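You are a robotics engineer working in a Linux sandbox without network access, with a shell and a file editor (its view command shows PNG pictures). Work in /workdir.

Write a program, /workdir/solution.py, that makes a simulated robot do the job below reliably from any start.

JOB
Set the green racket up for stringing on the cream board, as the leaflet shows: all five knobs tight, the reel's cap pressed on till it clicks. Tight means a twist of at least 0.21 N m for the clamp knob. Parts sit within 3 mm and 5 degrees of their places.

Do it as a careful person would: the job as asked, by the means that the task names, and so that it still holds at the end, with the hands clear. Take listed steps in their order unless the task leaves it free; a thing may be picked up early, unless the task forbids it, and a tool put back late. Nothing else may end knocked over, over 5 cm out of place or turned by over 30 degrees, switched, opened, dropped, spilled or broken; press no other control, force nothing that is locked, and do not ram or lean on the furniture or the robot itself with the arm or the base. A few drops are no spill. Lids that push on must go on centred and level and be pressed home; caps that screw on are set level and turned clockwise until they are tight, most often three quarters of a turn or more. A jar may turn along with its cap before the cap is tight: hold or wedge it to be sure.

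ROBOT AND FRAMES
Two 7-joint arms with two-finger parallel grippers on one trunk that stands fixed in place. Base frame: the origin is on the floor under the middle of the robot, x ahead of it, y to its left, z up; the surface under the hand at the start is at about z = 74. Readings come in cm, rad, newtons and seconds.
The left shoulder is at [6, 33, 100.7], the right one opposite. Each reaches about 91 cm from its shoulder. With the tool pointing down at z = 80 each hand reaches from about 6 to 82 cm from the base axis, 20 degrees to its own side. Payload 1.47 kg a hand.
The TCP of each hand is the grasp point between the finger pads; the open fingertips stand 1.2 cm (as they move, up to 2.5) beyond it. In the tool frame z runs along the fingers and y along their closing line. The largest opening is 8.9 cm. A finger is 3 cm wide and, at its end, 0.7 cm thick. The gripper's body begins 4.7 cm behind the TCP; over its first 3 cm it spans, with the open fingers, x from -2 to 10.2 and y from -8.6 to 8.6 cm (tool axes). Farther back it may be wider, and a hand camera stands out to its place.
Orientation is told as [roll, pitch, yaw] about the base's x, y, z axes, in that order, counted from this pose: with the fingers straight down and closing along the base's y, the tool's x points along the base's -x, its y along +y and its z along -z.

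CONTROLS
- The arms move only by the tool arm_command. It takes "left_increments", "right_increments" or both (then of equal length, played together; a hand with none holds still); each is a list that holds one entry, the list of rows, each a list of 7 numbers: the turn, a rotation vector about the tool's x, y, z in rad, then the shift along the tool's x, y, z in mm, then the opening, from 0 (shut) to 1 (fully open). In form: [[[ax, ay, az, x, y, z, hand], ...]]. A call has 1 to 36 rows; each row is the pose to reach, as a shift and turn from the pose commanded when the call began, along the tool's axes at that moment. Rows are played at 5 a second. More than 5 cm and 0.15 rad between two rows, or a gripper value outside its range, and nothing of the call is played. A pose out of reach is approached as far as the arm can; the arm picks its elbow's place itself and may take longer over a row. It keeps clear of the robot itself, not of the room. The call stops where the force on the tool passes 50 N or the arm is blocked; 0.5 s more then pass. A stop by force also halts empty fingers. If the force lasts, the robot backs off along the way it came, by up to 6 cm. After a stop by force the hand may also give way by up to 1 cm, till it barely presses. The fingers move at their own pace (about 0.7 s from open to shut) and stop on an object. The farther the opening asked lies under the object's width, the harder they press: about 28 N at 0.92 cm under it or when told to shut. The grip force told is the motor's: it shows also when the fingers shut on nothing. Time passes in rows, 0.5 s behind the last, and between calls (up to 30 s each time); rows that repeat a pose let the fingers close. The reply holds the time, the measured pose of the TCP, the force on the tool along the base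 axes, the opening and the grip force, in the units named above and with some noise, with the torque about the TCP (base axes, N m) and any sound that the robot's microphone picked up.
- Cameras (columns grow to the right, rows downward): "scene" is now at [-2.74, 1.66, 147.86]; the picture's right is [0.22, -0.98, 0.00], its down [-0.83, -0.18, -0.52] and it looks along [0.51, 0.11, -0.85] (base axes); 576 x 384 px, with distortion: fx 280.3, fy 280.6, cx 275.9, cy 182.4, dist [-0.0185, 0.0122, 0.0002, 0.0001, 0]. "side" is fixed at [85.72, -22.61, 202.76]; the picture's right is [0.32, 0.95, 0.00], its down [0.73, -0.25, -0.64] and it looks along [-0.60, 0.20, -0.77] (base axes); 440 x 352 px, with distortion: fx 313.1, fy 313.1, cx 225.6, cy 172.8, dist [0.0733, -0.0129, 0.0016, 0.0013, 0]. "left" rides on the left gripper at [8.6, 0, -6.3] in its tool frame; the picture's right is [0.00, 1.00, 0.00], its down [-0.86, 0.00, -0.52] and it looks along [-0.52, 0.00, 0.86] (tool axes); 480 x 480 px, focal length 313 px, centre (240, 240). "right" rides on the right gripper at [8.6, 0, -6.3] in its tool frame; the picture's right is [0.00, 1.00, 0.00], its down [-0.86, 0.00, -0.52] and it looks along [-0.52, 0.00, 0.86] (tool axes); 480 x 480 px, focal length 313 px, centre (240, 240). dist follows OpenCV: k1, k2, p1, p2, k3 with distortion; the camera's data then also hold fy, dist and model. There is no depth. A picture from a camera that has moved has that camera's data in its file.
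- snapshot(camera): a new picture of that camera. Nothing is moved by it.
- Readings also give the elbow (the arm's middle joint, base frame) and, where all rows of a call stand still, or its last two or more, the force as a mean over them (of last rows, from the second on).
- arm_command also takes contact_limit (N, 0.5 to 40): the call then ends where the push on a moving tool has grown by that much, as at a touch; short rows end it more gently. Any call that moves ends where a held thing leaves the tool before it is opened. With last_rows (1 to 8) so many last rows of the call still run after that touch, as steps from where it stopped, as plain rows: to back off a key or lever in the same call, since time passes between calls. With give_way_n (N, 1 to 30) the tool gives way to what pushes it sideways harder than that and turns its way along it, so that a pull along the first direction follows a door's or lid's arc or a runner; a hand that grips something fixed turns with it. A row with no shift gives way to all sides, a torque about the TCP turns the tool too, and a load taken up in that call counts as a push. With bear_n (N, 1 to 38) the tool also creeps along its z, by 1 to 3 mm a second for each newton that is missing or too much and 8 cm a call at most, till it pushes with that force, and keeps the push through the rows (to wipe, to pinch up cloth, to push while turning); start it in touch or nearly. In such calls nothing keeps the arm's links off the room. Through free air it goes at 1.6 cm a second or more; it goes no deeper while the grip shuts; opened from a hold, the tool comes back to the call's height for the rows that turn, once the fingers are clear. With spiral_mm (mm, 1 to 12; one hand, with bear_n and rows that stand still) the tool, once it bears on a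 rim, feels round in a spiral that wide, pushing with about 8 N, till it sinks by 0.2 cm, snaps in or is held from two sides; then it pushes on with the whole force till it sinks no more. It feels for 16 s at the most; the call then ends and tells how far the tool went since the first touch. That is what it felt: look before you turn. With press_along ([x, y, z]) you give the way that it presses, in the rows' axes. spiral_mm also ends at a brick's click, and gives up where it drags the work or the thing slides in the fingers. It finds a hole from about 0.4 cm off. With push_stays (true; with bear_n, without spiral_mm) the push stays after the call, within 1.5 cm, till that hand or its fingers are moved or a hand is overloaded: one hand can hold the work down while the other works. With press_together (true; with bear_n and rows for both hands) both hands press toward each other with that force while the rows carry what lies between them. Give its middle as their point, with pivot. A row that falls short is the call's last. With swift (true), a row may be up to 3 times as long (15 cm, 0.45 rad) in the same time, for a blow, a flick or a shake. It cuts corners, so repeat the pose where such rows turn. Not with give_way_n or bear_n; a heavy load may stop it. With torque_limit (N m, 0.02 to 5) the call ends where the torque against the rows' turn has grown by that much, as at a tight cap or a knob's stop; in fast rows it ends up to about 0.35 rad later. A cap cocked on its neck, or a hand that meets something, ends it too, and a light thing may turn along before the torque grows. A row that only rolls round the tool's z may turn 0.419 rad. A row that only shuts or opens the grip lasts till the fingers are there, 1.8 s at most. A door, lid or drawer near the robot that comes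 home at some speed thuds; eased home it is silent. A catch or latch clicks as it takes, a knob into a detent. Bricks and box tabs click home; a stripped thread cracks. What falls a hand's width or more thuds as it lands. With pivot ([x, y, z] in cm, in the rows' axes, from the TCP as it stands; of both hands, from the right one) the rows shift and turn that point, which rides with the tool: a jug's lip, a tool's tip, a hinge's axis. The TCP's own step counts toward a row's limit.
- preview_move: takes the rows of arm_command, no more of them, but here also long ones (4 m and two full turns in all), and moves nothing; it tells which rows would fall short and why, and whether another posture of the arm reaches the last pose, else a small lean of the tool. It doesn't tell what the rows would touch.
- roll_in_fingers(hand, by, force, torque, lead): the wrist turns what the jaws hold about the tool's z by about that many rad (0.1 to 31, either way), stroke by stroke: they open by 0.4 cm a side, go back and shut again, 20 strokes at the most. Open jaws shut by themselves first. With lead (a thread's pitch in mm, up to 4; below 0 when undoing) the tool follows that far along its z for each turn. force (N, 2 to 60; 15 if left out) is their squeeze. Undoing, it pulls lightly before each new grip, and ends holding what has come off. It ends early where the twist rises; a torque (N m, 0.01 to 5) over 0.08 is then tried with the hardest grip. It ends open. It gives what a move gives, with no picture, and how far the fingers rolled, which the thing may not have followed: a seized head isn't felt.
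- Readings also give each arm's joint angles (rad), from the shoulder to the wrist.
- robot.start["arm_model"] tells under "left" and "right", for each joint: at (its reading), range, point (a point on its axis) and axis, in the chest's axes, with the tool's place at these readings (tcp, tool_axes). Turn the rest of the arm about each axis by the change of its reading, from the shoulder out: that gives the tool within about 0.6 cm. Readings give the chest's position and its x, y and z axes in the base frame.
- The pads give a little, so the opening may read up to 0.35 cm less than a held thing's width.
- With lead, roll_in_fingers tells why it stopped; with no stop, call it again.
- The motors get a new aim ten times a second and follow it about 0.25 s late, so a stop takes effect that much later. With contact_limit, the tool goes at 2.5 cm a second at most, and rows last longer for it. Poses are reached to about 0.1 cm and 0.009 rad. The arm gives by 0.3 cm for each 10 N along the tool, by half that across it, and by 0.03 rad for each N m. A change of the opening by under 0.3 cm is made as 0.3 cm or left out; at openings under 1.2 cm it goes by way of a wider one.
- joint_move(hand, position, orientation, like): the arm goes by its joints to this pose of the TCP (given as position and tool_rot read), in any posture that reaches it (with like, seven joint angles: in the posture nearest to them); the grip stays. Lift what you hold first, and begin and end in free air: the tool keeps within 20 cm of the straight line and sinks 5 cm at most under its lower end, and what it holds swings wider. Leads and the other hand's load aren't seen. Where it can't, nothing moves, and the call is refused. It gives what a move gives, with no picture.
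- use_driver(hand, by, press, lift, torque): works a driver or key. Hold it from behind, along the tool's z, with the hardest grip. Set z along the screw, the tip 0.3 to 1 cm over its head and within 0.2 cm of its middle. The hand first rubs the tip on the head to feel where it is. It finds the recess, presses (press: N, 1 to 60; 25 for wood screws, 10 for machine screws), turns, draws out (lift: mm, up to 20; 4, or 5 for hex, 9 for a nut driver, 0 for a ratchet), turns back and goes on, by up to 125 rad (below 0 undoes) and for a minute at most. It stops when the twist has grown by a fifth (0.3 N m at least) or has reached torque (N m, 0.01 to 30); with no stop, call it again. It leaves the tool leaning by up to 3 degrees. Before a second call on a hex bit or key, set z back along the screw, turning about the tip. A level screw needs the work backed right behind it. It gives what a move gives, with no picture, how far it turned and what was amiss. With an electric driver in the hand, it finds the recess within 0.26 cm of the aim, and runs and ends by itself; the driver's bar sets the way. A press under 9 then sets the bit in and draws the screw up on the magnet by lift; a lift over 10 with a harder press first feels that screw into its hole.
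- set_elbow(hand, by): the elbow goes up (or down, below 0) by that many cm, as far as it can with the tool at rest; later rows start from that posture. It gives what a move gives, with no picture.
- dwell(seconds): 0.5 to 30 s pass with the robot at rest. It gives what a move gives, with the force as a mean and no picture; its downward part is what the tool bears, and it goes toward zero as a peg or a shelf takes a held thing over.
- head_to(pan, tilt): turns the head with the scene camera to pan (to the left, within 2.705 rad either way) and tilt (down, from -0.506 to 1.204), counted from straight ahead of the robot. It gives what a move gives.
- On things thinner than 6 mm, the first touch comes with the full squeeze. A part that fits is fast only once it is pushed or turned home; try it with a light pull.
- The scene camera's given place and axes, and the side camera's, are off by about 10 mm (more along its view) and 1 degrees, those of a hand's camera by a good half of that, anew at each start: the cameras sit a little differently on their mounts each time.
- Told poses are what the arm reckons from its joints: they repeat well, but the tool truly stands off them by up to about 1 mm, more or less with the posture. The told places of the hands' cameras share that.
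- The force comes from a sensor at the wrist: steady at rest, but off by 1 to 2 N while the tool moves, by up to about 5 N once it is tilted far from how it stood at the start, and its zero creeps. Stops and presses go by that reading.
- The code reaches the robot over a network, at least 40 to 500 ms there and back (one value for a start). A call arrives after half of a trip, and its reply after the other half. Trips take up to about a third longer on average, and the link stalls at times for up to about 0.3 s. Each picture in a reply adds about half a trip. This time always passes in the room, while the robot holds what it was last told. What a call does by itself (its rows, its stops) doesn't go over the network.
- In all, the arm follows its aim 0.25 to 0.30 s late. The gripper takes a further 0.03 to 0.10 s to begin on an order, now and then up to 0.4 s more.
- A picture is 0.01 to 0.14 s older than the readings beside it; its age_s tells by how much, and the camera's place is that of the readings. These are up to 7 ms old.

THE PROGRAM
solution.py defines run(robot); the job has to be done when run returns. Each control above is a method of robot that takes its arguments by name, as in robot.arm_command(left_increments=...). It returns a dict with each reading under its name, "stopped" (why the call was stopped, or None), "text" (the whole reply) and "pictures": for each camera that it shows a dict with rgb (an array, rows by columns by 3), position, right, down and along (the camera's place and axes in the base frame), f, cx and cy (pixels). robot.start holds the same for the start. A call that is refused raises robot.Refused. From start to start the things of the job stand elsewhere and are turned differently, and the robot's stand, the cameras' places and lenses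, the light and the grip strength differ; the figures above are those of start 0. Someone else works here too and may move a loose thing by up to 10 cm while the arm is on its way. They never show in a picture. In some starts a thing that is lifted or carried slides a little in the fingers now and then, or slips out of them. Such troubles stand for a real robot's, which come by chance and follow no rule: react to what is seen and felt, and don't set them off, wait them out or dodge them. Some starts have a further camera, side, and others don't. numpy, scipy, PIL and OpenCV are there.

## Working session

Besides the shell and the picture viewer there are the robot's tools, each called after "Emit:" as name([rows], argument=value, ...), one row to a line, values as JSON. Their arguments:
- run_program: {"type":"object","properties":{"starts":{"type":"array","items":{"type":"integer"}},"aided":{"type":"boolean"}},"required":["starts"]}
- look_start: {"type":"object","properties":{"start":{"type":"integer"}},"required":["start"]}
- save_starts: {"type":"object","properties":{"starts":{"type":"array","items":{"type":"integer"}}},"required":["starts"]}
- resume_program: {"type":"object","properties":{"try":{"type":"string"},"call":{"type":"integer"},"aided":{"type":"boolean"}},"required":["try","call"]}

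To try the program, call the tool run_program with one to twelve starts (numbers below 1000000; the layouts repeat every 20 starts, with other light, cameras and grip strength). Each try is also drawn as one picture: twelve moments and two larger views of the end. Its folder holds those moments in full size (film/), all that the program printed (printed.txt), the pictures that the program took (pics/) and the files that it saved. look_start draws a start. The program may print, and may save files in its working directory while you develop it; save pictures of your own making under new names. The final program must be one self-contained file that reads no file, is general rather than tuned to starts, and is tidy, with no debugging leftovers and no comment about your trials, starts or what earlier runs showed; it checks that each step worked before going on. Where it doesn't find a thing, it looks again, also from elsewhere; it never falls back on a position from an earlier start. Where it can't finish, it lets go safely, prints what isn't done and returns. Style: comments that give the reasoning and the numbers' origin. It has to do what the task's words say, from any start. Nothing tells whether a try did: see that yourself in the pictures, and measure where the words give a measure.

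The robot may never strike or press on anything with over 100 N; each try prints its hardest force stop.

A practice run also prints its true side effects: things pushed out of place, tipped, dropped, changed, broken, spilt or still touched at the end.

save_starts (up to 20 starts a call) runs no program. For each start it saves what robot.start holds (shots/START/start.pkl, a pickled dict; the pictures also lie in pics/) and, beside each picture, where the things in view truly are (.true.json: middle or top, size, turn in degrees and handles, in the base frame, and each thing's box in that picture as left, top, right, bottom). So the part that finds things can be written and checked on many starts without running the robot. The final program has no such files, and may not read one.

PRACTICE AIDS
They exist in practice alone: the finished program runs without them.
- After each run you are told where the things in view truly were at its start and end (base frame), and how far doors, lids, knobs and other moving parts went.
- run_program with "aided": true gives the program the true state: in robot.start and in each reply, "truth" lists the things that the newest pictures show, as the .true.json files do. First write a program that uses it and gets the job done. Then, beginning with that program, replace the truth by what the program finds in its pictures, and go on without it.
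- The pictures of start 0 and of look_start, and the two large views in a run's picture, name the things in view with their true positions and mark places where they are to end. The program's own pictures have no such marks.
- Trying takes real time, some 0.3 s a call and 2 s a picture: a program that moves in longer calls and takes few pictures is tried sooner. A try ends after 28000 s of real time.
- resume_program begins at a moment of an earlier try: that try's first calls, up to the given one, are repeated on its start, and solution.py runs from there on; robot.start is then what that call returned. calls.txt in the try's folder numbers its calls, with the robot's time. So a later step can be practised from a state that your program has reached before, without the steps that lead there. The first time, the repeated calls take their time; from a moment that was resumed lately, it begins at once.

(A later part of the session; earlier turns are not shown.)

```bash
cd /workdir && cat src/50_bench.py src/60_plan.py
```

```text
# ----------------------------------------------------------------------- the map of the table

TRAY_HEIGHT = 0.8
CELLS_TO_CM = round(1 / CELL)
DISC = np.vstack([circle(radius, 0, 0.2)[:, :3] for radius in (0.3, 0.65, 1.0)])


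def shrunk(mask, pixels):
    return ~grown(~mask, pixels)


class Bench:
    """What is known to stand on the table, for finding room for the hands."""

    def __init__(self, board, shoulders):
        self.board, self.shoulders = board, shoulders
        self.loose = []         # parts that lie about
        self.mounted = []       # parts on their studs, with poses in the board's frame
        self.racket = None
        self.rest = None        # where the racket lay on its wooden rest
        self.votes = np.zeros((len(MAP_X), len(MAP_Y), 4), np.float32)
        self.trays = self.cloths = self.bare = self.votes[..., 0] > 0

    @property
    def floor(self):
        return self.board[2, 3] - BOARD_THICKNESS

    def standing(self, without=None):
        """All known parts but the racket and one other, with poses in the base frame."""
        return ([part for part in self.loose if part is not without]
                + [Part(part.shape, self.board @ part.pose) for part in self.mounted if part is not without])

    def landmarks(self, studs):
        """What lies uppermost on these studs, with as much of them as shows, in the board's frame."""
        parts = []
        for stud in studs:
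            stack = [part for part in self.mounted if np.hypot(*(part.pose[:2, 3] - stud)) < 3][-1:]
            top = stack[0].pose[2, 3] + stack[0].shape.height if stack else 0.0
            parts += [part for part in stack if part not in parts]
            if STUD_TOPS[stud] - top > 0.5:
                parts.append(Part(stud_shape(round(STUD_TOPS[stud] - top, 2)), shift(*stud, top)))
        return Group(parts)

    def map_ground(self, views):
        """Tells wooden trays, cloths and bare table apart by what most pictures show at each place."""
        points, votes = level(self.floor + TRAY_HEIGHT), 0.0
        for view in views:
            masks = [painted(view.hsv, WOOD), painted(view.hsv, PALE),
                     painted(view.hsv, KNOB.colour) | painted(view.hsv, GREEN), view.free]
            steep = np.linalg.norm(points - view.eye, axis=2, keepdims=True) < 2 * (view.eye[2] - self.floor)
            votes = votes + steep * sample(np.dstack(masks).astype(np.float32) * view.free[..., None],
                                           view.project(points))
        fresh = votes[..., 3] > np.minimum(self.votes[..., 3], 2.5)
        self.votes[fresh] = votes[fresh]
        wood, pale, cloth, seen = np.moveaxis(self.votes, 2, 0)
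        # Parts hide bits of the trays: gaps as wide as the reel are closed.
        wood = grown(shrunk((wood > pale) & (wood > 0.3 * seen), 2), 2)
        self.trays = shrunk(grown(wood, 3 * CELLS_TO_CM), 3 * CELLS_TO_CM)
        self.cloths = grown(shrunk((cloth > 0.7 * seen) & (seen > 0.9), 2 * CELLS_TO_CM), 3 * CELLS_TO_CM)
        self.bare = (seen > 1.5) & (pale > 0.65 * seen) & ~self.trays

    @staticmethod
    def area(pose, low, high):
        """The map's cells under a rectangle given in this frame."""
        rows, columns = cells(apply(pose, grid(*zip(low, high), [0.0])[[0, 1, 3, 2]]))
        mask = np.zeros((len(MAP_X), len(MAP_Y)), np.uint8)
        return cv2.fillConvexPoly(mask, np.c_[columns, rows].astype(np.int32), 1) > 0

    def ground(self):
        """The height of what parts may lie on: the table, the trays and the board."""
        heights = np.where(self.trays, self.floor + TRAY_HEIGHT, self.floor).astype(np.float32)
        heights[self.area(self.board, *BOARD_EXTENT)] = self.board[2, 3]
        return heights

    def heights(self, without=None):
        """The height of everything but the one part."""
        heights = self.ground()
        if self.rest is not None:
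            heights[self.area(self.rest, (-2.6, -14), (2.6, 51))] = self.floor + 1.0
            for low, high in ((-14, -9), (44, 51)):     # its blocks under the head and the handle
                heights[self.area(self.rest, (-2.8, low), (2.8, high))] = self.floor + 2.8
        heights[self.cloths] = self.floor + 9.0
        studs = [apply(self.board, circle(r, top, 0.1)[:, :3] + (*stud, 0))
                 for stud, top in STUD_TOPS.items() for r in (0.0, 0.2, STUD_RADIUS)]
        parts = [part.skin for part in self.standing(without) + [self.racket] if part not in (None, without)]
        points = np.vstack(studs + parts)
        np.maximum.at(heights, cells(points), points[:, 2])
        # The leaflet stands 10 or more behind the racket's rest, and leans away from it.
        behind = 27.0 if self.rest is None else apply(inverse(self.board), self.rest[:3, 3])[0] + 9.0
        heights[self.area(self.board, (behind, -16), (behind + 25, 44))] = self.floor + 32.0
        for shoulder in self.shoulders:                 # the columns that carry the arms
            heights[np.hypot(MAP_X[:, None] - shoulder[0], MAP_Y - shoulder[1]) < 9.0] = shoulder[2] + 10.0
        return heights

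    def free_spots(self, part):
        """Points of level ground with room for this part and the fingers, each with that room."""
        ground = self.ground()
        # The board lies along the table's front edge: nothing is put down nearer than that.
        known = self.bare & self.area(self.board, (-11, -55), (20, 68)) | self.area(self.board, *BOARD_EXTENT)
        steps = cv2.morphologyEx(ground, cv2.MORPH_GRADIENT, np.ones((3, 3))) > 0.1
        clear = known & ~steps & (self.heights(part) < ground + 0.1)
        room = CELL * cv2.distanceTransform(clear.astype(np.uint8), cv2.DIST_L2, 5)
        return [(np.array([MAP_X[i], MAP_Y[j], ground[i, j]]), room[i, j])
                for i, j in 15 * np.argwhere(room[::15, ::15] > part.shape.reach + 1.2)]

    def spare(self, shape):
        """How many parts of this shape are not mounted yet."""
        return shape.count - sum(part.shape is shape for part in self.mounted)

    def lying(self, shape):
        return [part for part in self.loose if part.shape is shape]

    def forget(self, part):
        self.loose = [other for other in self.loose if other is not part]
        if part is self.racket:
            self.racket = None

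    def take_stock(self, views, middle, radius):
        """Brings the list of loose parts up to date with these pictures."""
        for part in list(self.loose):
            if np.hypot(*(part.centre - middle)[:2]) < radius and sum(view.sees(part.centre) for view in views) > 1:
                self.loose.remove(part)
                fit = polish(refine(part.shape, part.pose, views), views)
                if is_believable(fit, views):
                    self.loose.append(fit)
        for shape in SHAPES:
            for upright_only in (True, False) if shape is POST else (False,):
                wanted = self.spare(shape) - sum(part.merit > 0.55 for part in self.lying(shape))
                if wanted <= 0:
                    break
                seeds = (edge_seeds(shape, views, middle, radius, self.floor, upright_only) if shape is POST
                         else colour_seeds(shape, views, middle, radius, self.floor))
                for seed in [seed for seed in seeds if not self.is_taken(seed)][:wanted + 4]:
                    part = search(shape, seed, views, self.floor)
                    if is_believable(part, views) and not self.is_taken(part.centre) and self.is_borne(part):
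                        self.loose.append(part)
                for part in sorted(self.lying(shape), key=lambda part: -part.merit)[self.spare(shape):]:
                    self.loose.remove(part)
        for part in self.loose:
            if sum(view.sees(part.centre) for view in views) > 1:
                self.lay_flat(part, views)

    def lay_flat(self, part, views):
        """A part with nothing near it to lean on lies flat on the ground, which tells its height
        and its tilt more exactly than pictures from afar do."""
        shape = part.shape
        around = self.heights(part)[cells(apply(placed(turn(), part.centre), 1.3 * shape.reach * DISC))]
        flat = shift(*part.centre[:2], around.max()) @ turn(z=heading(part.pose[:3, 0]))
        if np.ptp(around) < 0.1 and tilt(part.pose) < 0.4 and abs(flat[2, 3] + shape.middle[2] - part.centre[2]) < 0.4:
            fit = refine(shape, flat, views, firmness=SLIDING)
            if fit.support > support_at(shape, part.pose, views) - 0.12:
                part.pose = placed(turn(z=heading(fit.pose[:3, 0])), (*fit.pose[:2, 3], flat[2, 3]))

    def is_taken(self, point):
        """Whether a known part fills this point."""
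        return any(np.linalg.norm(part.skin - point, axis=1).min() < 0.3 or np.linalg.norm(part.centre - point) < 1.0
                   for part in self.standing())

    def is_borne(self, part):
        """Whether the part rests on something, rather than hanging in the air or sunk in the table."""
        skin = part.skin
        return skin[:, 2].min() > self.floor - 0.4 and (skin[:, 2] - self.heights()[cells(skin)]).min() < 1.0


# --------------------------------------------------------------------------- choosing a grip

# For each shape: the heights on its axis of the points that may be gripped, the best first; how far
# the fingertips go past such a point at most; and how far the tool may lean against the axis while
# the part is mounted. At the first height the stud misses the palm.
GRIPS = {POST: ((2.6, 1.4), 0.7, 0.8), SADDLE: ((3.0,), 1.0, 0.8), BAR: ((0.9,), 0.7, 0.55),
         PAD: ((0.75,), 0.55, 0.27), KNOB: ((1.4,), 0.9, 0.27), REEL: ((2.85,), 2.0, 0.55),
         RING: ((0.62,), 0.45, 0.4), CAP: ((1.0, 1.3), 0.7, 0.4)}
YAWS = np.arange(24) * -np.pi / 12          # clockwise, as the knobs are turned
SHORTEST_STROKE = 6                         # of these yaws: 1.3 rad
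# From roomy to tight: the margin round the hand, the opening beyond the part's width, the cost.
FITS = (0.8, 1.8, 0.0), (0.4, 1.3, 0.5), (0.2, 0.9, 1.3), (0.0, 0.7, 3.0)
TRAVEL_HEIGHT = 11.5    # of the hand and its load over the table: a loose knob on its stud reaches 10.3
MOST_TILT = 1.15        # of the tool; beyond that the wrist comes down to the table

Plan = collections.namedtuple("Plan", "cost arm part grip width opening goal sweep")


@functools.lru_cache(maxsize=None)
def grips(shape):
    """The tool's poses in the part's frame, each with the width gripped, its lean and its cost."""
    found = []
    if shape is RACKET:
        # The fingers have to stay between the throat and the saddle. The camera tells best how the
        # racket sits in them from the side of its head, and a hand rolled about the shaft turns
        # any sag of the head into a miss of the posts.
        for y, roll, pitch, yaw in itertools.product(span(17, 28, 1.4), span(-0.54, 0.54, 0.18),
                                                     span(-0.5, 0.5, 0.17), (-np.pi / 2, np.pi / 2)):
            pose = shift(y=y) @ turn(y=roll) @ turn(z=yaw) @ turn(y=pitch) @ POINTING_DOWN
            found.append((pose @ shift(z=0.78 - tip_reach(shape.width)), shape.width, 0.0,
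                          0.12 * abs(y - shape.balance) + 0.8 * (pose[1, 0] > 0) + abs(roll)))
    else:
        heights, deepest, _ = GRIPS[shape]
        sides = [(yaw, shape.width, 0.0) for yaw in (YAWS[::12] if shape.blocks else YAWS)]
        if shape.blocks:
            sides += [(yaw, 2 * shape.highs[:, 0].max(), 0.8) for yaw in YAWS[6::12]]
        leans = np.r_[0.13, -0.13, 0.39, -0.39, -YAWS - np.pi]
        for height, (yaw, width, cost), lean, offset, share in itertools.product(
                heights, sides, leans, (0, 0.5, -0.5, 0.9, -0.9), span(0, 1, 0.25)):
            # A part that lies across the fingers is safe only once they reach past its axis.
            depth = deepest + share * (0.08 + 0.3 * abs(np.sin(lean)) - deepest)
            pose = turn(z=yaw) @ shift(z=height) @ turn(y=lean) @ POINTING_DOWN
            found.append((pose @ shift(offset, 0, depth - tip_reach(width)), width, abs(lean),
                          cost + 0.9 * share + 0.5 * abs(offset) + 0.5 * abs(height - heights[0])))
    return tuple(map(np.array, zip(*found)))


class Room:
    """Tells where a hand can go while the bench stands as it does, but for one part."""

    def __init__(self, bench, without=None):
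        self.floor, self.heights, self.known = bench.floor, bench.heights(without), {}
        discs = {margin: cv2.getStructuringElement(cv2.MORPH_ELLIPSE, (2 * round(margin / CELL) + 1,) * 2)
                 for margin, _, _ in FITS}
        self.widened = {margin: cv2.dilate(self.heights, disc) for margin, disc in discs.items()}

    def clearance(self, points, margin):
        return points[..., 2] - self.widened[margin][cells(points)]

    def is_clear(self, pose, opening, margin):
        """The fingertips may come within 0.12 of what is under them, the rest of the hand within 0.6."""
        points = hand_points(round(opening, 1))
        needed = np.clip(0.12 + 0.08 * (tip_reach(opening) - 1 - points[:, 2]), 0.12, 0.6)
        return all((self.clearance(apply(pose, points[::every]), margin) > needed[::every]).all()
                   for every in (13, 1))

    def reaches(self, arm, pose):
        """Whether the arm reaches the pose, and the place above it from which it travels."""
        key = arm.side, np.round(pose[:3, :3], 2).tobytes(), np.round(2 * pose[:3, 3]).tobytes()
            rise = max(self.floor + TRAVEL_HEIGHT + 4 - pose[2, 3], 0) + 2
            self.known[key] = all(arm.posture(raised(pose, z), 0.9) is not None for z in (rise, 0))

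    def fits(self, arm, pose, openings, margin):
        key = arm.side, (np.round(pose, 2) + 0.0).tobytes(), openings, margin
            self.known[key] = (np.linalg.norm(apply(pose, (0, 0, -24.7)) - arm.shoulder) < 72
                               and all(self.is_clear(pose, opening, margin) for opening in openings)
                               and self.reaches(arm, pose))

    def in_sight(self, point, eye):
        return (self.clearance(point + np.outer(span(0.15, 0.6, 0.02), eye - point), 0.2) > 0).all()


def longest_run(flags):
    """The start and the length of the longest stretch of true flags, which are joined in a ring."""
    def length(start):
        return next((k for k in range(len(flags)) if not flags[(start + k) % len(flags)]), len(flags))

    start = max(range(len(flags)), key=length)
    return start, length(start)


def stroke(length):
    """The angle through so many of the yaws, short of a full turn."""
    return (min(length, 22) - 1) * np.pi / 12


def plan_move(arm, part, room, targets, mounting, luck, leads_on=lambda goal: True):
    """The best grip with which the arm can both take the part and set it down at one of the
    targets, or None. A target is a list of poses that are equally good. `luck` adds to the cost of
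    the grips, so that one that has failed is not chosen for ever. `leads_on` may turn down a goal."""
    shape = part.shape
    poses, widths, leans, costs = grips(shape)
    tilts = np.arccos(np.clip([-(pose @ poses)[:, 2, 2] for pose in (part.pose, targets[0][0])], -1, 1)).max(0)
    usable = (tilts < MOST_TILT) & (np.linalg.norm((part.pose @ poses @ (0, 0, -24.7, 1))[:, :3] - arm.shoulder, axis=1) < 72)
    if mounting:    # spares the search where the seat is out of reach however the tool is turned
        usable &= np.hypot(*(targets[0][0][:3, 3] - arm.shoulder)[:2]) < 72 + 23 * np.sin(tilts) + 35 * (shape is RACKET)
    if mounting and shape is not RACKET:
        usable &= leans < GRIPS[shape][2]
    costs = costs + 2 * tilts + 2 * leans * mounting + luck(len(costs))
    screwing = mounting and shape is KNOB
    for cost, i, margin, play in sorted((costs[i] + extra, i, margin, play)
                                        for i in np.flatnonzero(usable) for margin, play, extra in FITS):
        openings = min(widths[i] + play, FULL_OPENING), widths[i]
        pick = part.pose @ poses[i]
        if not room.fits(arm, pick, openings, margin):
            continue
        if margin == FITS[0][0] and shape is not RACKET and not room.in_sight(
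                part.centre, apply(raised(pick, 3), arm.mount[:3, 3])):
            continue
        for goals in targets:
            start, length = longest_run([room.fits(arm, goal @ poses[i], openings, margin) for goal in goals])
            # A knob is turned as it is put on: it begins at the start of a stroke.
            if length < (SHORTEST_STROKE if screwing else 1):
                continue
            for k in [0] if screwing else sorted(range(length), key=lambda k: abs(k - length // 2)):
                goal = goals[(start + k) % len(goals)]
                if leads_on(goal):
                    return Plan(cost, arm, part, poses[i], widths[i], openings[0], goal, stroke(length))
    return None


def plan_strokes(arm, knob, room, luck):
    """The best grip for turning a knob that is on its stud, at the start of the longest stroke."""
    poses, widths, leans, costs = grips(KNOB)
    # The knob is round: one yaw of each grip will do, and the poses it is turned through give the others.
    usable = np.flatnonzero((leans < GRIPS[KNOB][2]) & (poses[:, 1, 1] > 0.999))
    costs, goals, plans = costs + 4 * leans + luck(len(costs)), turned_about(knob.pose, KNOB), []
    for i, (margin, play, extra) in itertools.product(usable[np.argsort(costs[usable])], FITS):
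        if plans and costs[i] > plans[0].cost + 1.0:
            break
        openings = widths[i] + play, widths[i]
        start, length = longest_run([room.fits(arm, goal @ poses[i], openings, margin) for goal in goals])
        if length >= SHORTEST_STROKE:
            plans.append(Plan(costs[i] + extra, arm, Part(KNOB, goals[start]), poses[i], widths[i], openings[0],
                              goals[start], stroke(length)))
    return min(plans, key=lambda plan: plan.cost - 0.5 * plan.sweep, default=None)


def turned_about(pose, shape):
    """The poses that look the same as this one: any yaw of a round part, both ways round of a block."""
    return [pose] if shape is RACKET else [pose @ turn(z=yaw) for yaw in (YAWS[::12] if shape.blocks else YAWS)]


def at_rest(pose, shape):
    """The pose that a part takes when it is let go on level ground. All rock back from a lean of 0.6."""
    if tilt(pose) > 0.5:
        return pose
    return shift(*pose[:2, 3], apply(pose, shape.skin)[:, 2].min()) @ turn(z=heading(pose[:3, 0]))


def plan_relay(arms, part, room, bench, seat, luck):
    """A move to a free spot, for a part that cannot go straight to its seat because it lies
    askew, is hemmed in, or is in reach of the wrong arm only. The move is made in `room`, and is
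    one after which the part can go on, with things standing as on `bench`: to its seat if it then
    stands upright, else to a spot where it does."""
    shape, spots, later, known = part.shape, bench.free_spots(part), Room(bench, part), {}
    taker = min(arms, key=lambda arm: np.linalg.norm(seat[:3, 3] - arm.shoulder))

    def targets(arm, attitude):
        def awkwardness(spot):
            """Both arms work best 35 to 58 from their shoulders."""
            point, free = spot
            reaches = [np.hypot(*(point - each.shoulder)[:2]) for each in (arm, taker)]
            return sum(max(abs(reach - 46.5) - 11.5, 0) for reach in reaches) - 2 * min(free, 7)

        body = attitude @ shift(*-shape.middle)
        body = raised(body, -apply(body, shape.skin)[:, 2].min())
        chosen = []
        for point, _ in sorted(spots, key=awkwardness):
            if len(chosen) < 5 and all(np.linalg.norm(point - other) > 7 for other in chosen):
                chosen.append(point)
        return [[shift(*point) @ turn(z=yaw) @ body for yaw in YAWS] for point in chosen]

    def leads_on(goal):
        there = Part(shape, at_rest(goal, shape))
        key = np.round(there.pose[:3, 2:] if shape.drums else there.pose, 2).tobytes()
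        if key not in known:
            if tilt(there.pose) < 0.01:
                known[key] = any(plan_move(arm, there, later, [turned_about(seat, shape)], True, luck) for arm in arms)
            else:
                known[key] = any(plan_move(arm, there, later, targets(arm, attitude), False, luck)
                                 for attitude, _ in standing[::-1] for arm in arms)
        return known[key]

    # Attitudes, each with its cost. The fingers are too wide to turn a small part through a right angle
    # between two touches of the table: it is let go while it still leans, and rocks upright.
    leans = (0, 0.26, 0.45) if shape.drums and tilt(part.pose) > 0.3 else (0,)
    standing = [(turn(y=-lean), 4 * lean) for lean in leans]
    # What cannot be stood up at once, such as a part that lies upside down, is first laid on its side.
    sides = [turn(y=-np.pi / 2)] + [turn(y=np.pi / 2), turn(x=np.pi / 2), turn(x=-np.pi / 2)] * bool(shape.blocks)
    best = None
    for (attitude, extra), arm in itertools.product(
            standing + [(side, 4.0) for side in sides],
            sorted(arms, key=lambda arm: np.linalg.norm(part.centre - arm.shoulder))):
        if spots and (best is None or best.cost > extra + 2.5):
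            plan = plan_move(arm, part, room, targets(arm, attitude), False, luck, leads_on)
            if plan and (best is None or plan.cost + extra < best.cost - 0.5):
                best = plan._replace(cost=plan.cost + extra)
    return best
```

```bash
cd /workdir && cat src/70_crew.py src/80_handling.py
```

```text
# ---------------------------------------------------------------------- moving and looking

def viewpoint(target, distance, azimuth, slant):
    """The tool's pose from which its camera looks at the target, `slant` off the vertical. The
    target then lies 0.14 under the picture's middle, clear of the fingers."""
    tool = turn(z=azimuth + np.pi) @ turn(y=0.40 - slant) @ POINTING_DOWN
    eye = target + distance * apply(turn(z=azimuth) @ turn(y=slant), UP)
    return placed(tool, eye - tool[:3, :3] @ CAMERA_MOUNT[:3, 3])


# Sets of views, each as (azimuth from the line shoulder to target, slant).
CALIBRATION_VIEWS = (-2.6, 0.65), (-1.6, 0.0), (-0.5, 0.6), (0.5, 0.0), (1.6, 0.65), (2.6, 0.1)
SURVEY_VIEWS = (-2.4, 0.5), (-0.9, 0.5), (0.0, 0.05), (0.9, 0.5), (2.4, 0.5)
CLOSE_VIEWS = (-2.1, 0.5), (0.0, 0.4), (2.1, 0.5)


class Crew:
    """Both arms, of which one works while the other waits out of the way."""

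    def __init__(self, robot):
        self.link = Link(robot)
        self.arms = [Arm(self.link, "left"), Arm(self.link, "right")]
        self.parked = set()
        self.load = None        # the part in the working hand, with its pose in the tool's frame
        # Until the board is seen, only its height is of use: it is put in the middle of the reach.
        self.bench = Bench(shift(50, 0, TABLE_ABOUT + BOARD_THICKNESS), [arm.shoulder for arm in self.arms])

    def nearest_first(self, point):
        return sorted(self.arms, key=lambda arm: np.linalg.norm(point - arm.shoulder))

    def outline(self, arm):
        """Points of the hand and its load, in the tool's frame."""
        opening = round(arm.opening, 1)
        load = [self.load.skin[::9]] if self.load and arm not in self.parked else []
        return np.vstack([hand_corners(opening), hand_points(opening)[::7]] + load)

    def aloft(self, arm, pose, extra=0.0):
        """The pose, raised as far as is needed to pass over everything on the table."""
        lowest = apply(pose, self.outline(arm))[:, 2].min()
        return raised(pose, max(self.bench.floor + TRAVEL_HEIGHT + extra - lowest, 0))

    def call_up(self, arm):
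        for other in self.arms:
            if other is not arm:
                self.park(other)
        self.parked.discard(arm)

    def park(self, arm):
        if arm not in self.parked:
            self.cross(arm, shift(28, np.sign(arm.shoulder[1]) * 58, 105) @ turn(z=np.pi) @ POINTING_DOWN)
            self.parked.add(arm)

    def travel(self, arm, goal):
        self.call_up(arm)
        self.cross(arm, goal)

    def cross(self, arm, goal):
        """Rises, swings across by the joints, and comes straight down to the goal."""
        arm.glide(self.aloft(arm, arm.pose))
        above = self.aloft(arm, goal)
        end = arm.posture(above)
        if end is None:
            raise Trouble(f"a place is out of the {arm.side} arm's reach")
        for joints in self.detour(arm, arm.joints, end):
            arm.swing(arm.forward(joints)[0], joints)
        arm.swing(above, end)
        arm.glide(goal)

    def detour(self, arm, start, end):
        """The postures by way of which a swing neither dips nor passes too near the leaflet: none
        if that can be, else ones with the arm lifted and drawn in."""
        room, points = Room(self.bench), self.outline(arm)

        def is_clear(first, second):
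            passed = np.array([apply(arm.forward(first + share * (second - first))[0], points)
                               for share in span(0.05, 1, 0.05)])
            return room.clearance(passed, 0.2).min() > 0.5 and passed[..., 2].min() > room.floor + TRAVEL_HEIGHT - 2.5

        if is_clear(start, end):
            return []
        for bend, shares, lift in itertools.product((0, 0.3, 0.6, 1.0), ([0.5], [0.2, 0.8], [0, 1]), (0.08, 0.2, 0.4)):
            # Shoulder, elbow and wrist together leave the tool's tilt as it is.
            aside = np.array([0, -lift - bend / 2, 0, bend, 0, lift - bend / 2, 0])
            stops = [np.clip(start + share * (end - start) + aside, *(arm.limits + (0.1, -0.1)).T) for share in shares]
            if all(is_clear(*leg) for leg in itertools.pairwise([start, *stops, end])):
                return stops
        raise Trouble(f"no clear way was found for the {arm.side} arm")

    def look_around(self, arm, target, distance, angles):
        """Takes pictures of the target from those of these sides that the arm can get to."""
        room, outward, poses = Room(self.bench), heading(target - arm.shoulder), []
        for azimuth, slant in angles:
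            options = (viewpoint(target, distance, outward + azimuth + aside, slant * share)
                       for aside in (0, 0.3, -0.3, 0.7, -0.7) for share in (1, 0.6, 0.3))
            pose = next((pose for pose in options if room.fits(arm, pose, (FULL_OPENING,), 0.8)), None)
            if pose is not None:
                poses.append(pose)
        # In this order the wrist winds through its range once.
        poses.sort(key=lambda pose: arm.posture(pose)[6], reverse=bool(arm.joints[6] > 0))
        views = []
        for pose in poses:
            try:
                self.call_up(arm)
                if arm.opening < FULL_OPENING and not self.load:
                    arm.glide(self.aloft(arm, arm.pose))
                    arm.set_fingers(FULL_OPENING)
                self.cross(arm, pose)
                views.append(arm.picture())
            except Trouble as trouble:
                print("A view was left out:", trouble)
        return views

    def find_board(self):
        """Looks for the board from high up, first straight ahead and then to the sides."""
        arm, height = self.arms[0], self.bench.board[2, 3]
        for x, y in (52, 8), (40, 22), (60, -6), (38, -8), (64, 24):
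            for view in self.look_around(arm, np.array([x, y, height]), 46, [(0.0, -0.1)]):
                board, _, share = fit_board([view], spot_board(view, height), arm.mount, False)
                if share > 0.6:         # 0.7 and more on the board, 0.47 at most elsewhere
                    self.bench.board = board
                    return
        raise Trouble("the board was not found")

    def calibrate(self, arm):
        """Finds the board in this arm's own reckoning, and with it the seat of the arm's camera."""
        views = self.look_around(arm, self.bench.board[:3, 3], 29, CALIBRATION_VIEWS)
        if len(views) < 4:
            raise Trouble(f"the {arm.side} arm has too few views of the board")
        board, mount, share = fit_board(views, self.bench.board, arm.mount, True)
        if share < 0.6:
            raise Trouble("the board is not where it was first seen")
        self.bench.board = arm.board = board
        arm.mount = mount
        return views

    def move_board(self, change):
        for holder in self.arms + [self.bench]:
            holder.board = change @ holder.board

    def follow_board(self, arm):
        """Looks for the board anew. The racket's shaft is easily mistaken for the printed one under
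        it, so the print only gives first guesses, and what stands on the studs decides."""
        views = self.look_around(arm, apply(arm.board, (0, 11, 0)), 36, SURVEY_VIEWS)
        if len(views) > 1:
            guesses = [arm.board] + [fit_board(views, spot_board(view, arm.board[2, 3]), arm.mount, False)[0]
                                     for view in views[::2]]
            fit = max((refine(self.bench.landmarks(STUD_TOPS), guess, views, FROM_AFAR, SLIDING) for guess in guesses),
                      key=lambda fit: fit.support)
            if fit.support > 0.35:
                self.move_board(placed(turn(z=heading(fit.pose[:3, 0])), (*fit.pose[:2, 3], arm.board[2, 3]))
                                @ inverse(arm.board))

    def survey(self, middle, radius, angles=SURVEY_VIEWS):
        """Looks over a part of the table, and notes what lies there."""
        middle = np.r_[middle[:2], self.bench.floor + 1.0]
        for arm in self.nearest_first(middle):
            views = self.look_around(arm, middle, 12 + radius, angles)
            if len(views) > 1:
                self.bench.map_ground(views)
                self.bench.take_stock(views, middle, radius)
                return views
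        return []


# ------------------------------------------------------------------------- handling the parts

KNOB_FREE_TURN = 28.0   # once its thread has caught, a knob turns by 34 or more till it is tight
KNOB_TWIST = 0.31       # N m: half as much again as is asked, and less than the weakest grip passes on


class Hands(Crew):
    """Takes parts up, puts them down, and works on them."""

    def __init__(self, robot):
        super().__init__(robot)
        self.held_width = 0.0   # the opening that the load left when it was gripped

    def load_pose(self, arm):
        return arm.pose @ self.load.pose

    def is_holding(self, arm):
        return self.load is not None and arm.width > self.held_width - 0.45

    def approach(self, plan):
        """Brings the open fingers to just above the part."""
        arm, part = plan.arm, plan.part
        self.call_up(arm)
        arm.glide(self.aloft(arm, arm.pose))
        arm.set_fingers(plan.opening)
        pick = part.pose @ plan.grip
        tips = apply(pick, hand_corners(round(plan.opening, 1)))[:, 2].min()
        top = part.pose[2, 3] + 0.4 if part.shape is RACKET else part.skin[:, 2].max()
        # A loose part that has been moved under the hand reaches up to 5.4: below that, go by feel.
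        self.travel(arm, raised(pick, max(top + 1.5, self.bench.floor + 6.2) - tips))
        if top + 1.8 < self.bench.floor + 6.2 and arm.feel(raised(pick, top + 1.5 - tips), 0.5):
            raise Trouble(f"something was in the way above a {part.shape.name}")

    @staticmethod
    def reach_round(plan):
        """Lowers the open fingers on both sides of the part."""
        arm, pick = plan.arm, plan.part.pose @ plan.grip
        if arm.feel(pick) and arm.pose[2, 3] > pick[2, 3] + 0.15:
            raise Trouble(f"something was in the way beside a {plan.part.shape.name}")
        if gap(arm.pose, pick)[0] > 0.06:
            arm.line(pick)

    def take(self, plan):
        """Grips the part and lifts it. Tells whether it came: a knob on its thread does not."""
        arm, part = plan.arm, plan.part
        self.approach(plan)
        self.confirm(arm, part)
        self.reach_round(plan)
        arm.set_fingers(0.0)
        if not -0.65 < arm.width - plan.width < 0.35:   # the fingers' pads give, most at their very tips
            raise Trouble(f"the grip on a {part.shape.name} was {arm.width:.1f} wide")
        # The fingers centre the part and square it to themselves; across them it stays as it lay.
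        off = inverse(arm.pose) @ part.pose @ plan.grip
        kept = shift(off[0, 3], 0, off[2, 3]) @ turn(y=rotation_vector(off)[1])
        self.load, self.held_width = Part(part.shape, kept @ inverse(plan.grip)), arm.width
        self.bench.forget(part)
        if not self.lift(arm, 1.5):
            self.let_go(arm, plan.opening, 4.0)
            return False
        arm.glide(self.aloft(arm, arm.pose), 2.5)
        return True

    def lift(self, arm, height):
        """Raises the load, unless it is fast: 11 N on a stud would lift the board."""
        start = arm.pose
        if arm.feel(raised(start, height), 0.3, 6.0) and not self.is_holding(arm):
            raise Trouble(f"a {self.load.shape.name} slipped out of the fingers")
        return arm.pose[2, 3] > start[2, 3] + height - 0.3

    @staticmethod
    def confirm(arm, part):
        """A last look from close by, since anything loose may have been moved in the meantime."""
        views = [arm.picture()]
        if part.shape is RACKET:    # little more than the shaft is in sight, which says least about its length
            fit = refine(RACKET, part.pose, views, firmness=(0.3, 20, 1e3, 1e4, 1e4, 300),
                         frame=part.pose @ shift(y=RACKET.balance))
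        else:
            fit = refine(part.shape, part.pose, views, firmness=SLIDING)
        if fit.support < 0.45 or gap(fit.pose, part.pose)[0] > 0.6:
            raise Trouble(f"a {part.shape.name} was not where it had been seen")
        part.pose = fit.pose

    def check_load(self, arm):
        """Looks whether the part is still in the fingers, and how far it has slid in them.
        Gives the picture."""
        view, shape = arm.picture(), self.load.shape
        if not self.is_holding(arm):
            raise Trouble(f"a {shape.name} slipped out of the fingers")
        expected, pads = view.tool @ self.load.pose, view.tool @ shift(z=tip_reach(arm.width) - 0.7)
        # Between the fingers a part can slide and pitch; the racket's round shaft can also roll.
        firmness = 15, 1e3, 15, 60 if shape is RACKET else 1e4, 40, 1e4
        fit = max((refine(shape, pads @ turn(y=pitch) @ inverse(pads) @ expected, [view], FROM_AFAR, firmness, pads)
                   for pitch in (0, 0.1, -0.1, 0.2, -0.2)), key=lambda fit: fit.support)
        # One picture tells depth to about 0.1 only, so a smaller change is not believed.
        moved = np.linalg.norm(fit.skin[::20] - apply(expected, shape.skin[::20]), axis=1).max()
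        if moved > 0.15 and fit.support > support_at(shape, expected, [view]) + 0.08:
            self.load.pose = inverse(view.tool) @ fit.pose
        return view

    def bring(self, arm, goal, height):
        """Carries the load to a place `height` above its goal, and checks it there. Gives the picture."""
        before = self.load.pose
        self.travel(arm, raised(goal, height) @ inverse(before))
        view = self.check_load(arm)
        distance, angle = gap(before, self.load.pose)
        if angle > 0.3 or (distance + angle > 0 and not self.has_room(arm, goal)):
            raise Trouble(f"a {self.load.shape.name} has shifted too far in the fingers")
        return view

    def has_room(self, arm, goal):
        """Whether the hand can put the load there as it now holds it."""
        return Room(self.bench).fits(arm, raised(goal, 0.25) @ inverse(self.load.pose), (arm.width + 0.5,), 0.0)

    def let_go(self, arm, opening, rise):
        arm.set_fingers(opening)
        self.load = None
        arm.glide(raised(arm.pose, rise), 1.5)

    def set_down(self, arm, goal, opening):
        """Puts the load down on level ground."""
        shape = self.load.shape
        self.bring(arm, goal, 3.0)
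        if not arm.feel(raised(goal, -0.6) @ inverse(self.load.pose), 0.3, 4.0):
            raise Trouble(f"a {shape.name} met no ground where it was to be put down")
        if not self.is_holding(arm):
            raise Trouble(f"a {shape.name} slipped out of the fingers")
        left = placed(goal, (*self.load_pose(arm)[:2, 3], goal[2, 3]))
        self.bench.loose.append(Part(shape, at_rest(left, shape)))
        self.let_go(arm, opening, 4.0)

    def line_up(self, arm, seat, tip):
        """Brings the load to just above the stud of this seat, whose tip is `tip` above it.
        The seat is a pose in the board's frame. Gives the tool's pose."""
        studs = [stud for stud in STUD_TOPS if np.hypot(*(seat[:2, 3] - stud)) < 3]
        for is_retry in False, True:
            if is_retry:
                self.follow_board(arm)
            # From 4 above it the camera sees past the load to the stud.
            view = self.bring(arm, arm.board @ seat, tip + 4.0)
            fit = refine(self.bench.landmarks(studs), arm.board, [view], firmness=(2, 2, 1e3, 1e4, 1e4, 1e4),
                         frame=shift(*apply(arm.board, seat[:3, 3])))
            off = (fit.pose - arm.board)[:2, 3]
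            if fit.support > 0.4 and np.hypot(*off) < 0.35:
                self.move_board(shift(*off))
                break
        above = arm.board @ raised(seat, tip + 0.5) @ inverse(self.load.pose)
        arm.glide(raised(above, 3.0))
        if arm.feel(above, 0.5):
            raise Trouble(f"something was in the way above the stud for a {self.load.shape.name}")
        arm.settle(above)
        return above

    def slide_on(self, arm, seat, tip):
        """Lowers the load over its stud, down to its seat."""
        def height():
            return (self.load_pose(arm) - arm.board @ seat)[2, 3]

        arm.feel(raised(self.line_up(arm, seat, tip), -tip - 1.1), 0.25)
        # The bores are only 0.3 to 0.6 mm wider than the studs, and often catch on the tip or on
        # the way down. A wide search with the part already on its stud would drag the board along.
        for search_mm in 3.0, 6.0, 8.0, None:
            if not self.is_holding(arm):
                raise Trouble(f"a {self.load.shape.name} slipped out of the fingers")
            if height() < 0.3:          # less, if the push has slid it up the fingers
                return
            if search_mm:
                arm.bear(8.0, 3, spiral_mm=search_mm if height() > tip - 0.6 else 1.5)
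        raise Trouble(f"a {self.load.shape.name} did not go over its stud")

    def start_thread(self, arm, seat, tip, sweep):
        """Sets the knob on its stud, and turns it till a light pull no longer lifts it."""
        above = self.line_up(arm, seat, tip)
        for search_mm in None, 3.0, 6.0:
            arm.settle(above)
            arm.feel(raised(above, -1.4), 0.25)     # the threads meet 0.25 under the tip
            if search_mm:
                arm.bear(8.0, 3, spiral_mm=search_mm)
            arm.spin(-min(sweep, 2.6), 0.13, self.load_pose(arm)[:3, 3], bear_n=4.0)
            if not self.is_holding(arm):
                raise Trouble("a knob slipped out of the fingers")
            if not self.lift(arm, 1.0):
                return
        raise Trouble("a knob did not catch its thread")

    def screw_down(self, plan, free_turn):
        """Screws the knob down in strokes; `free_turn` is how far it is sure to turn freely.
        The thread takes it down by 0.7 in all, so the fingers can take it at one height throughout."""
        arm, start, axis = plan.arm, plan.part.pose @ plan.grip, plan.part.pose[:3, 3]
        upright = tilt(start @ POINTING_DOWN) < 0.04 and np.hypot(*(start[:3, 3] - axis)[:2]) < 0.15
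        self.approach(plan)
        self.reach_round(plan)

        def way_back():
            return (heading(start[:3, 1]) - heading(arm.pose[:3, 1]) + 0.3) % (2 * np.pi) - 0.3

        def turn_back():
            arm.set_fingers(plan.opening)
            if abs(way_back()) > 0.05:
                arm.spin(way_back(), 0.4 if upright else 0.13, axis)
            arm.settle(start, 0.05)

        turned = 0.0
        for _ in range(60):
            arm.set_fingers(0.0)
            if abs(arm.width - KNOB.width) > 0.5:
                raise Trouble("a knob was not felt on its stud")
            # A fast stroke stops too late to be trusted near the end of the thread.
            free = free_turn - turned
            fast = upright and free > 1.5
            met = arm.spin(-min(plan.sweep, free if fast else 3.4), 0.4 if fast else 0.13 if free > 1.5 else 0.1,
                           axis, torque_limit=0.15)
            turned += way_back()
            turn_back()
            if met and self.nip_up(arm, axis):
                self.let_go(arm, plan.opening, 4.0)
                return
            if met:
                turn_back()
            if turned > 50:
                break
        raise Trouble("a knob did not get tight")

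    @staticmethod
    def twist(arm, axis):
        """The torque on the hand about the vertical through `axis`, at rest."""
        arm.rest()
        return (arm.reading("torque") + np.cross((arm.pose[:3, 3] - axis) / 100, arm.reading("ft_force")))[2]

    def nip_up(self, arm, axis):
        """Grips the knob and turns it on in small steps, weighing the twist after each. A stop by
        torque cannot be used for this: the hand backs off after it, and takes the knob along."""
        idle, most = self.twist(arm, axis), 0.0
        arm.set_fingers(0.0)
        for step in range(24):
            arm.spin(-0.035, 0.1, axis)
            twist = self.twist(arm, axis) - idle
            most = max(most, twist)
            if twist > KNOB_TWIST or (most > 0.26 and twist < most - 0.06):     # or the fingers ride over the lobes
                return True
            if step > 10 and most < 0.08:
                break
        return False

    def press_home(self, arm, touch):
        """Presses on the cap's dome with the shut fingertips till it clicks; `touch` is the tool's
        pose on it. Held by its sides, the cap would slide in the fingers first."""
        self.call_up(arm)
        arm.glide(self.aloft(arm, arm.pose))
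        arm.set_fingers(0.0)
        self.travel(arm, raised(touch, 2.0))
        arm.settle(raised(touch, 1.5))
        if not arm.feel(raised(touch, -0.6), 0.2, 5.0):
            raise Trouble("the cap was not felt under the fingertips")
        for force in 10, 16, 22, 30, 38:
            if not self.link.has_clicked:
                arm.bear(force, 8)
        for _ in range(4):      # 38 N is the most that can be asked for; the arm gives 0.03 for each N
            if not self.link.has_clicked:
                arm.play([raised(arm.pose, -0.08)] * 3)
        arm.line(raised(arm.pose, 3.0), 1.0)
        if not self.link.has_clicked:
            raise Trouble("the cap did not click")
```

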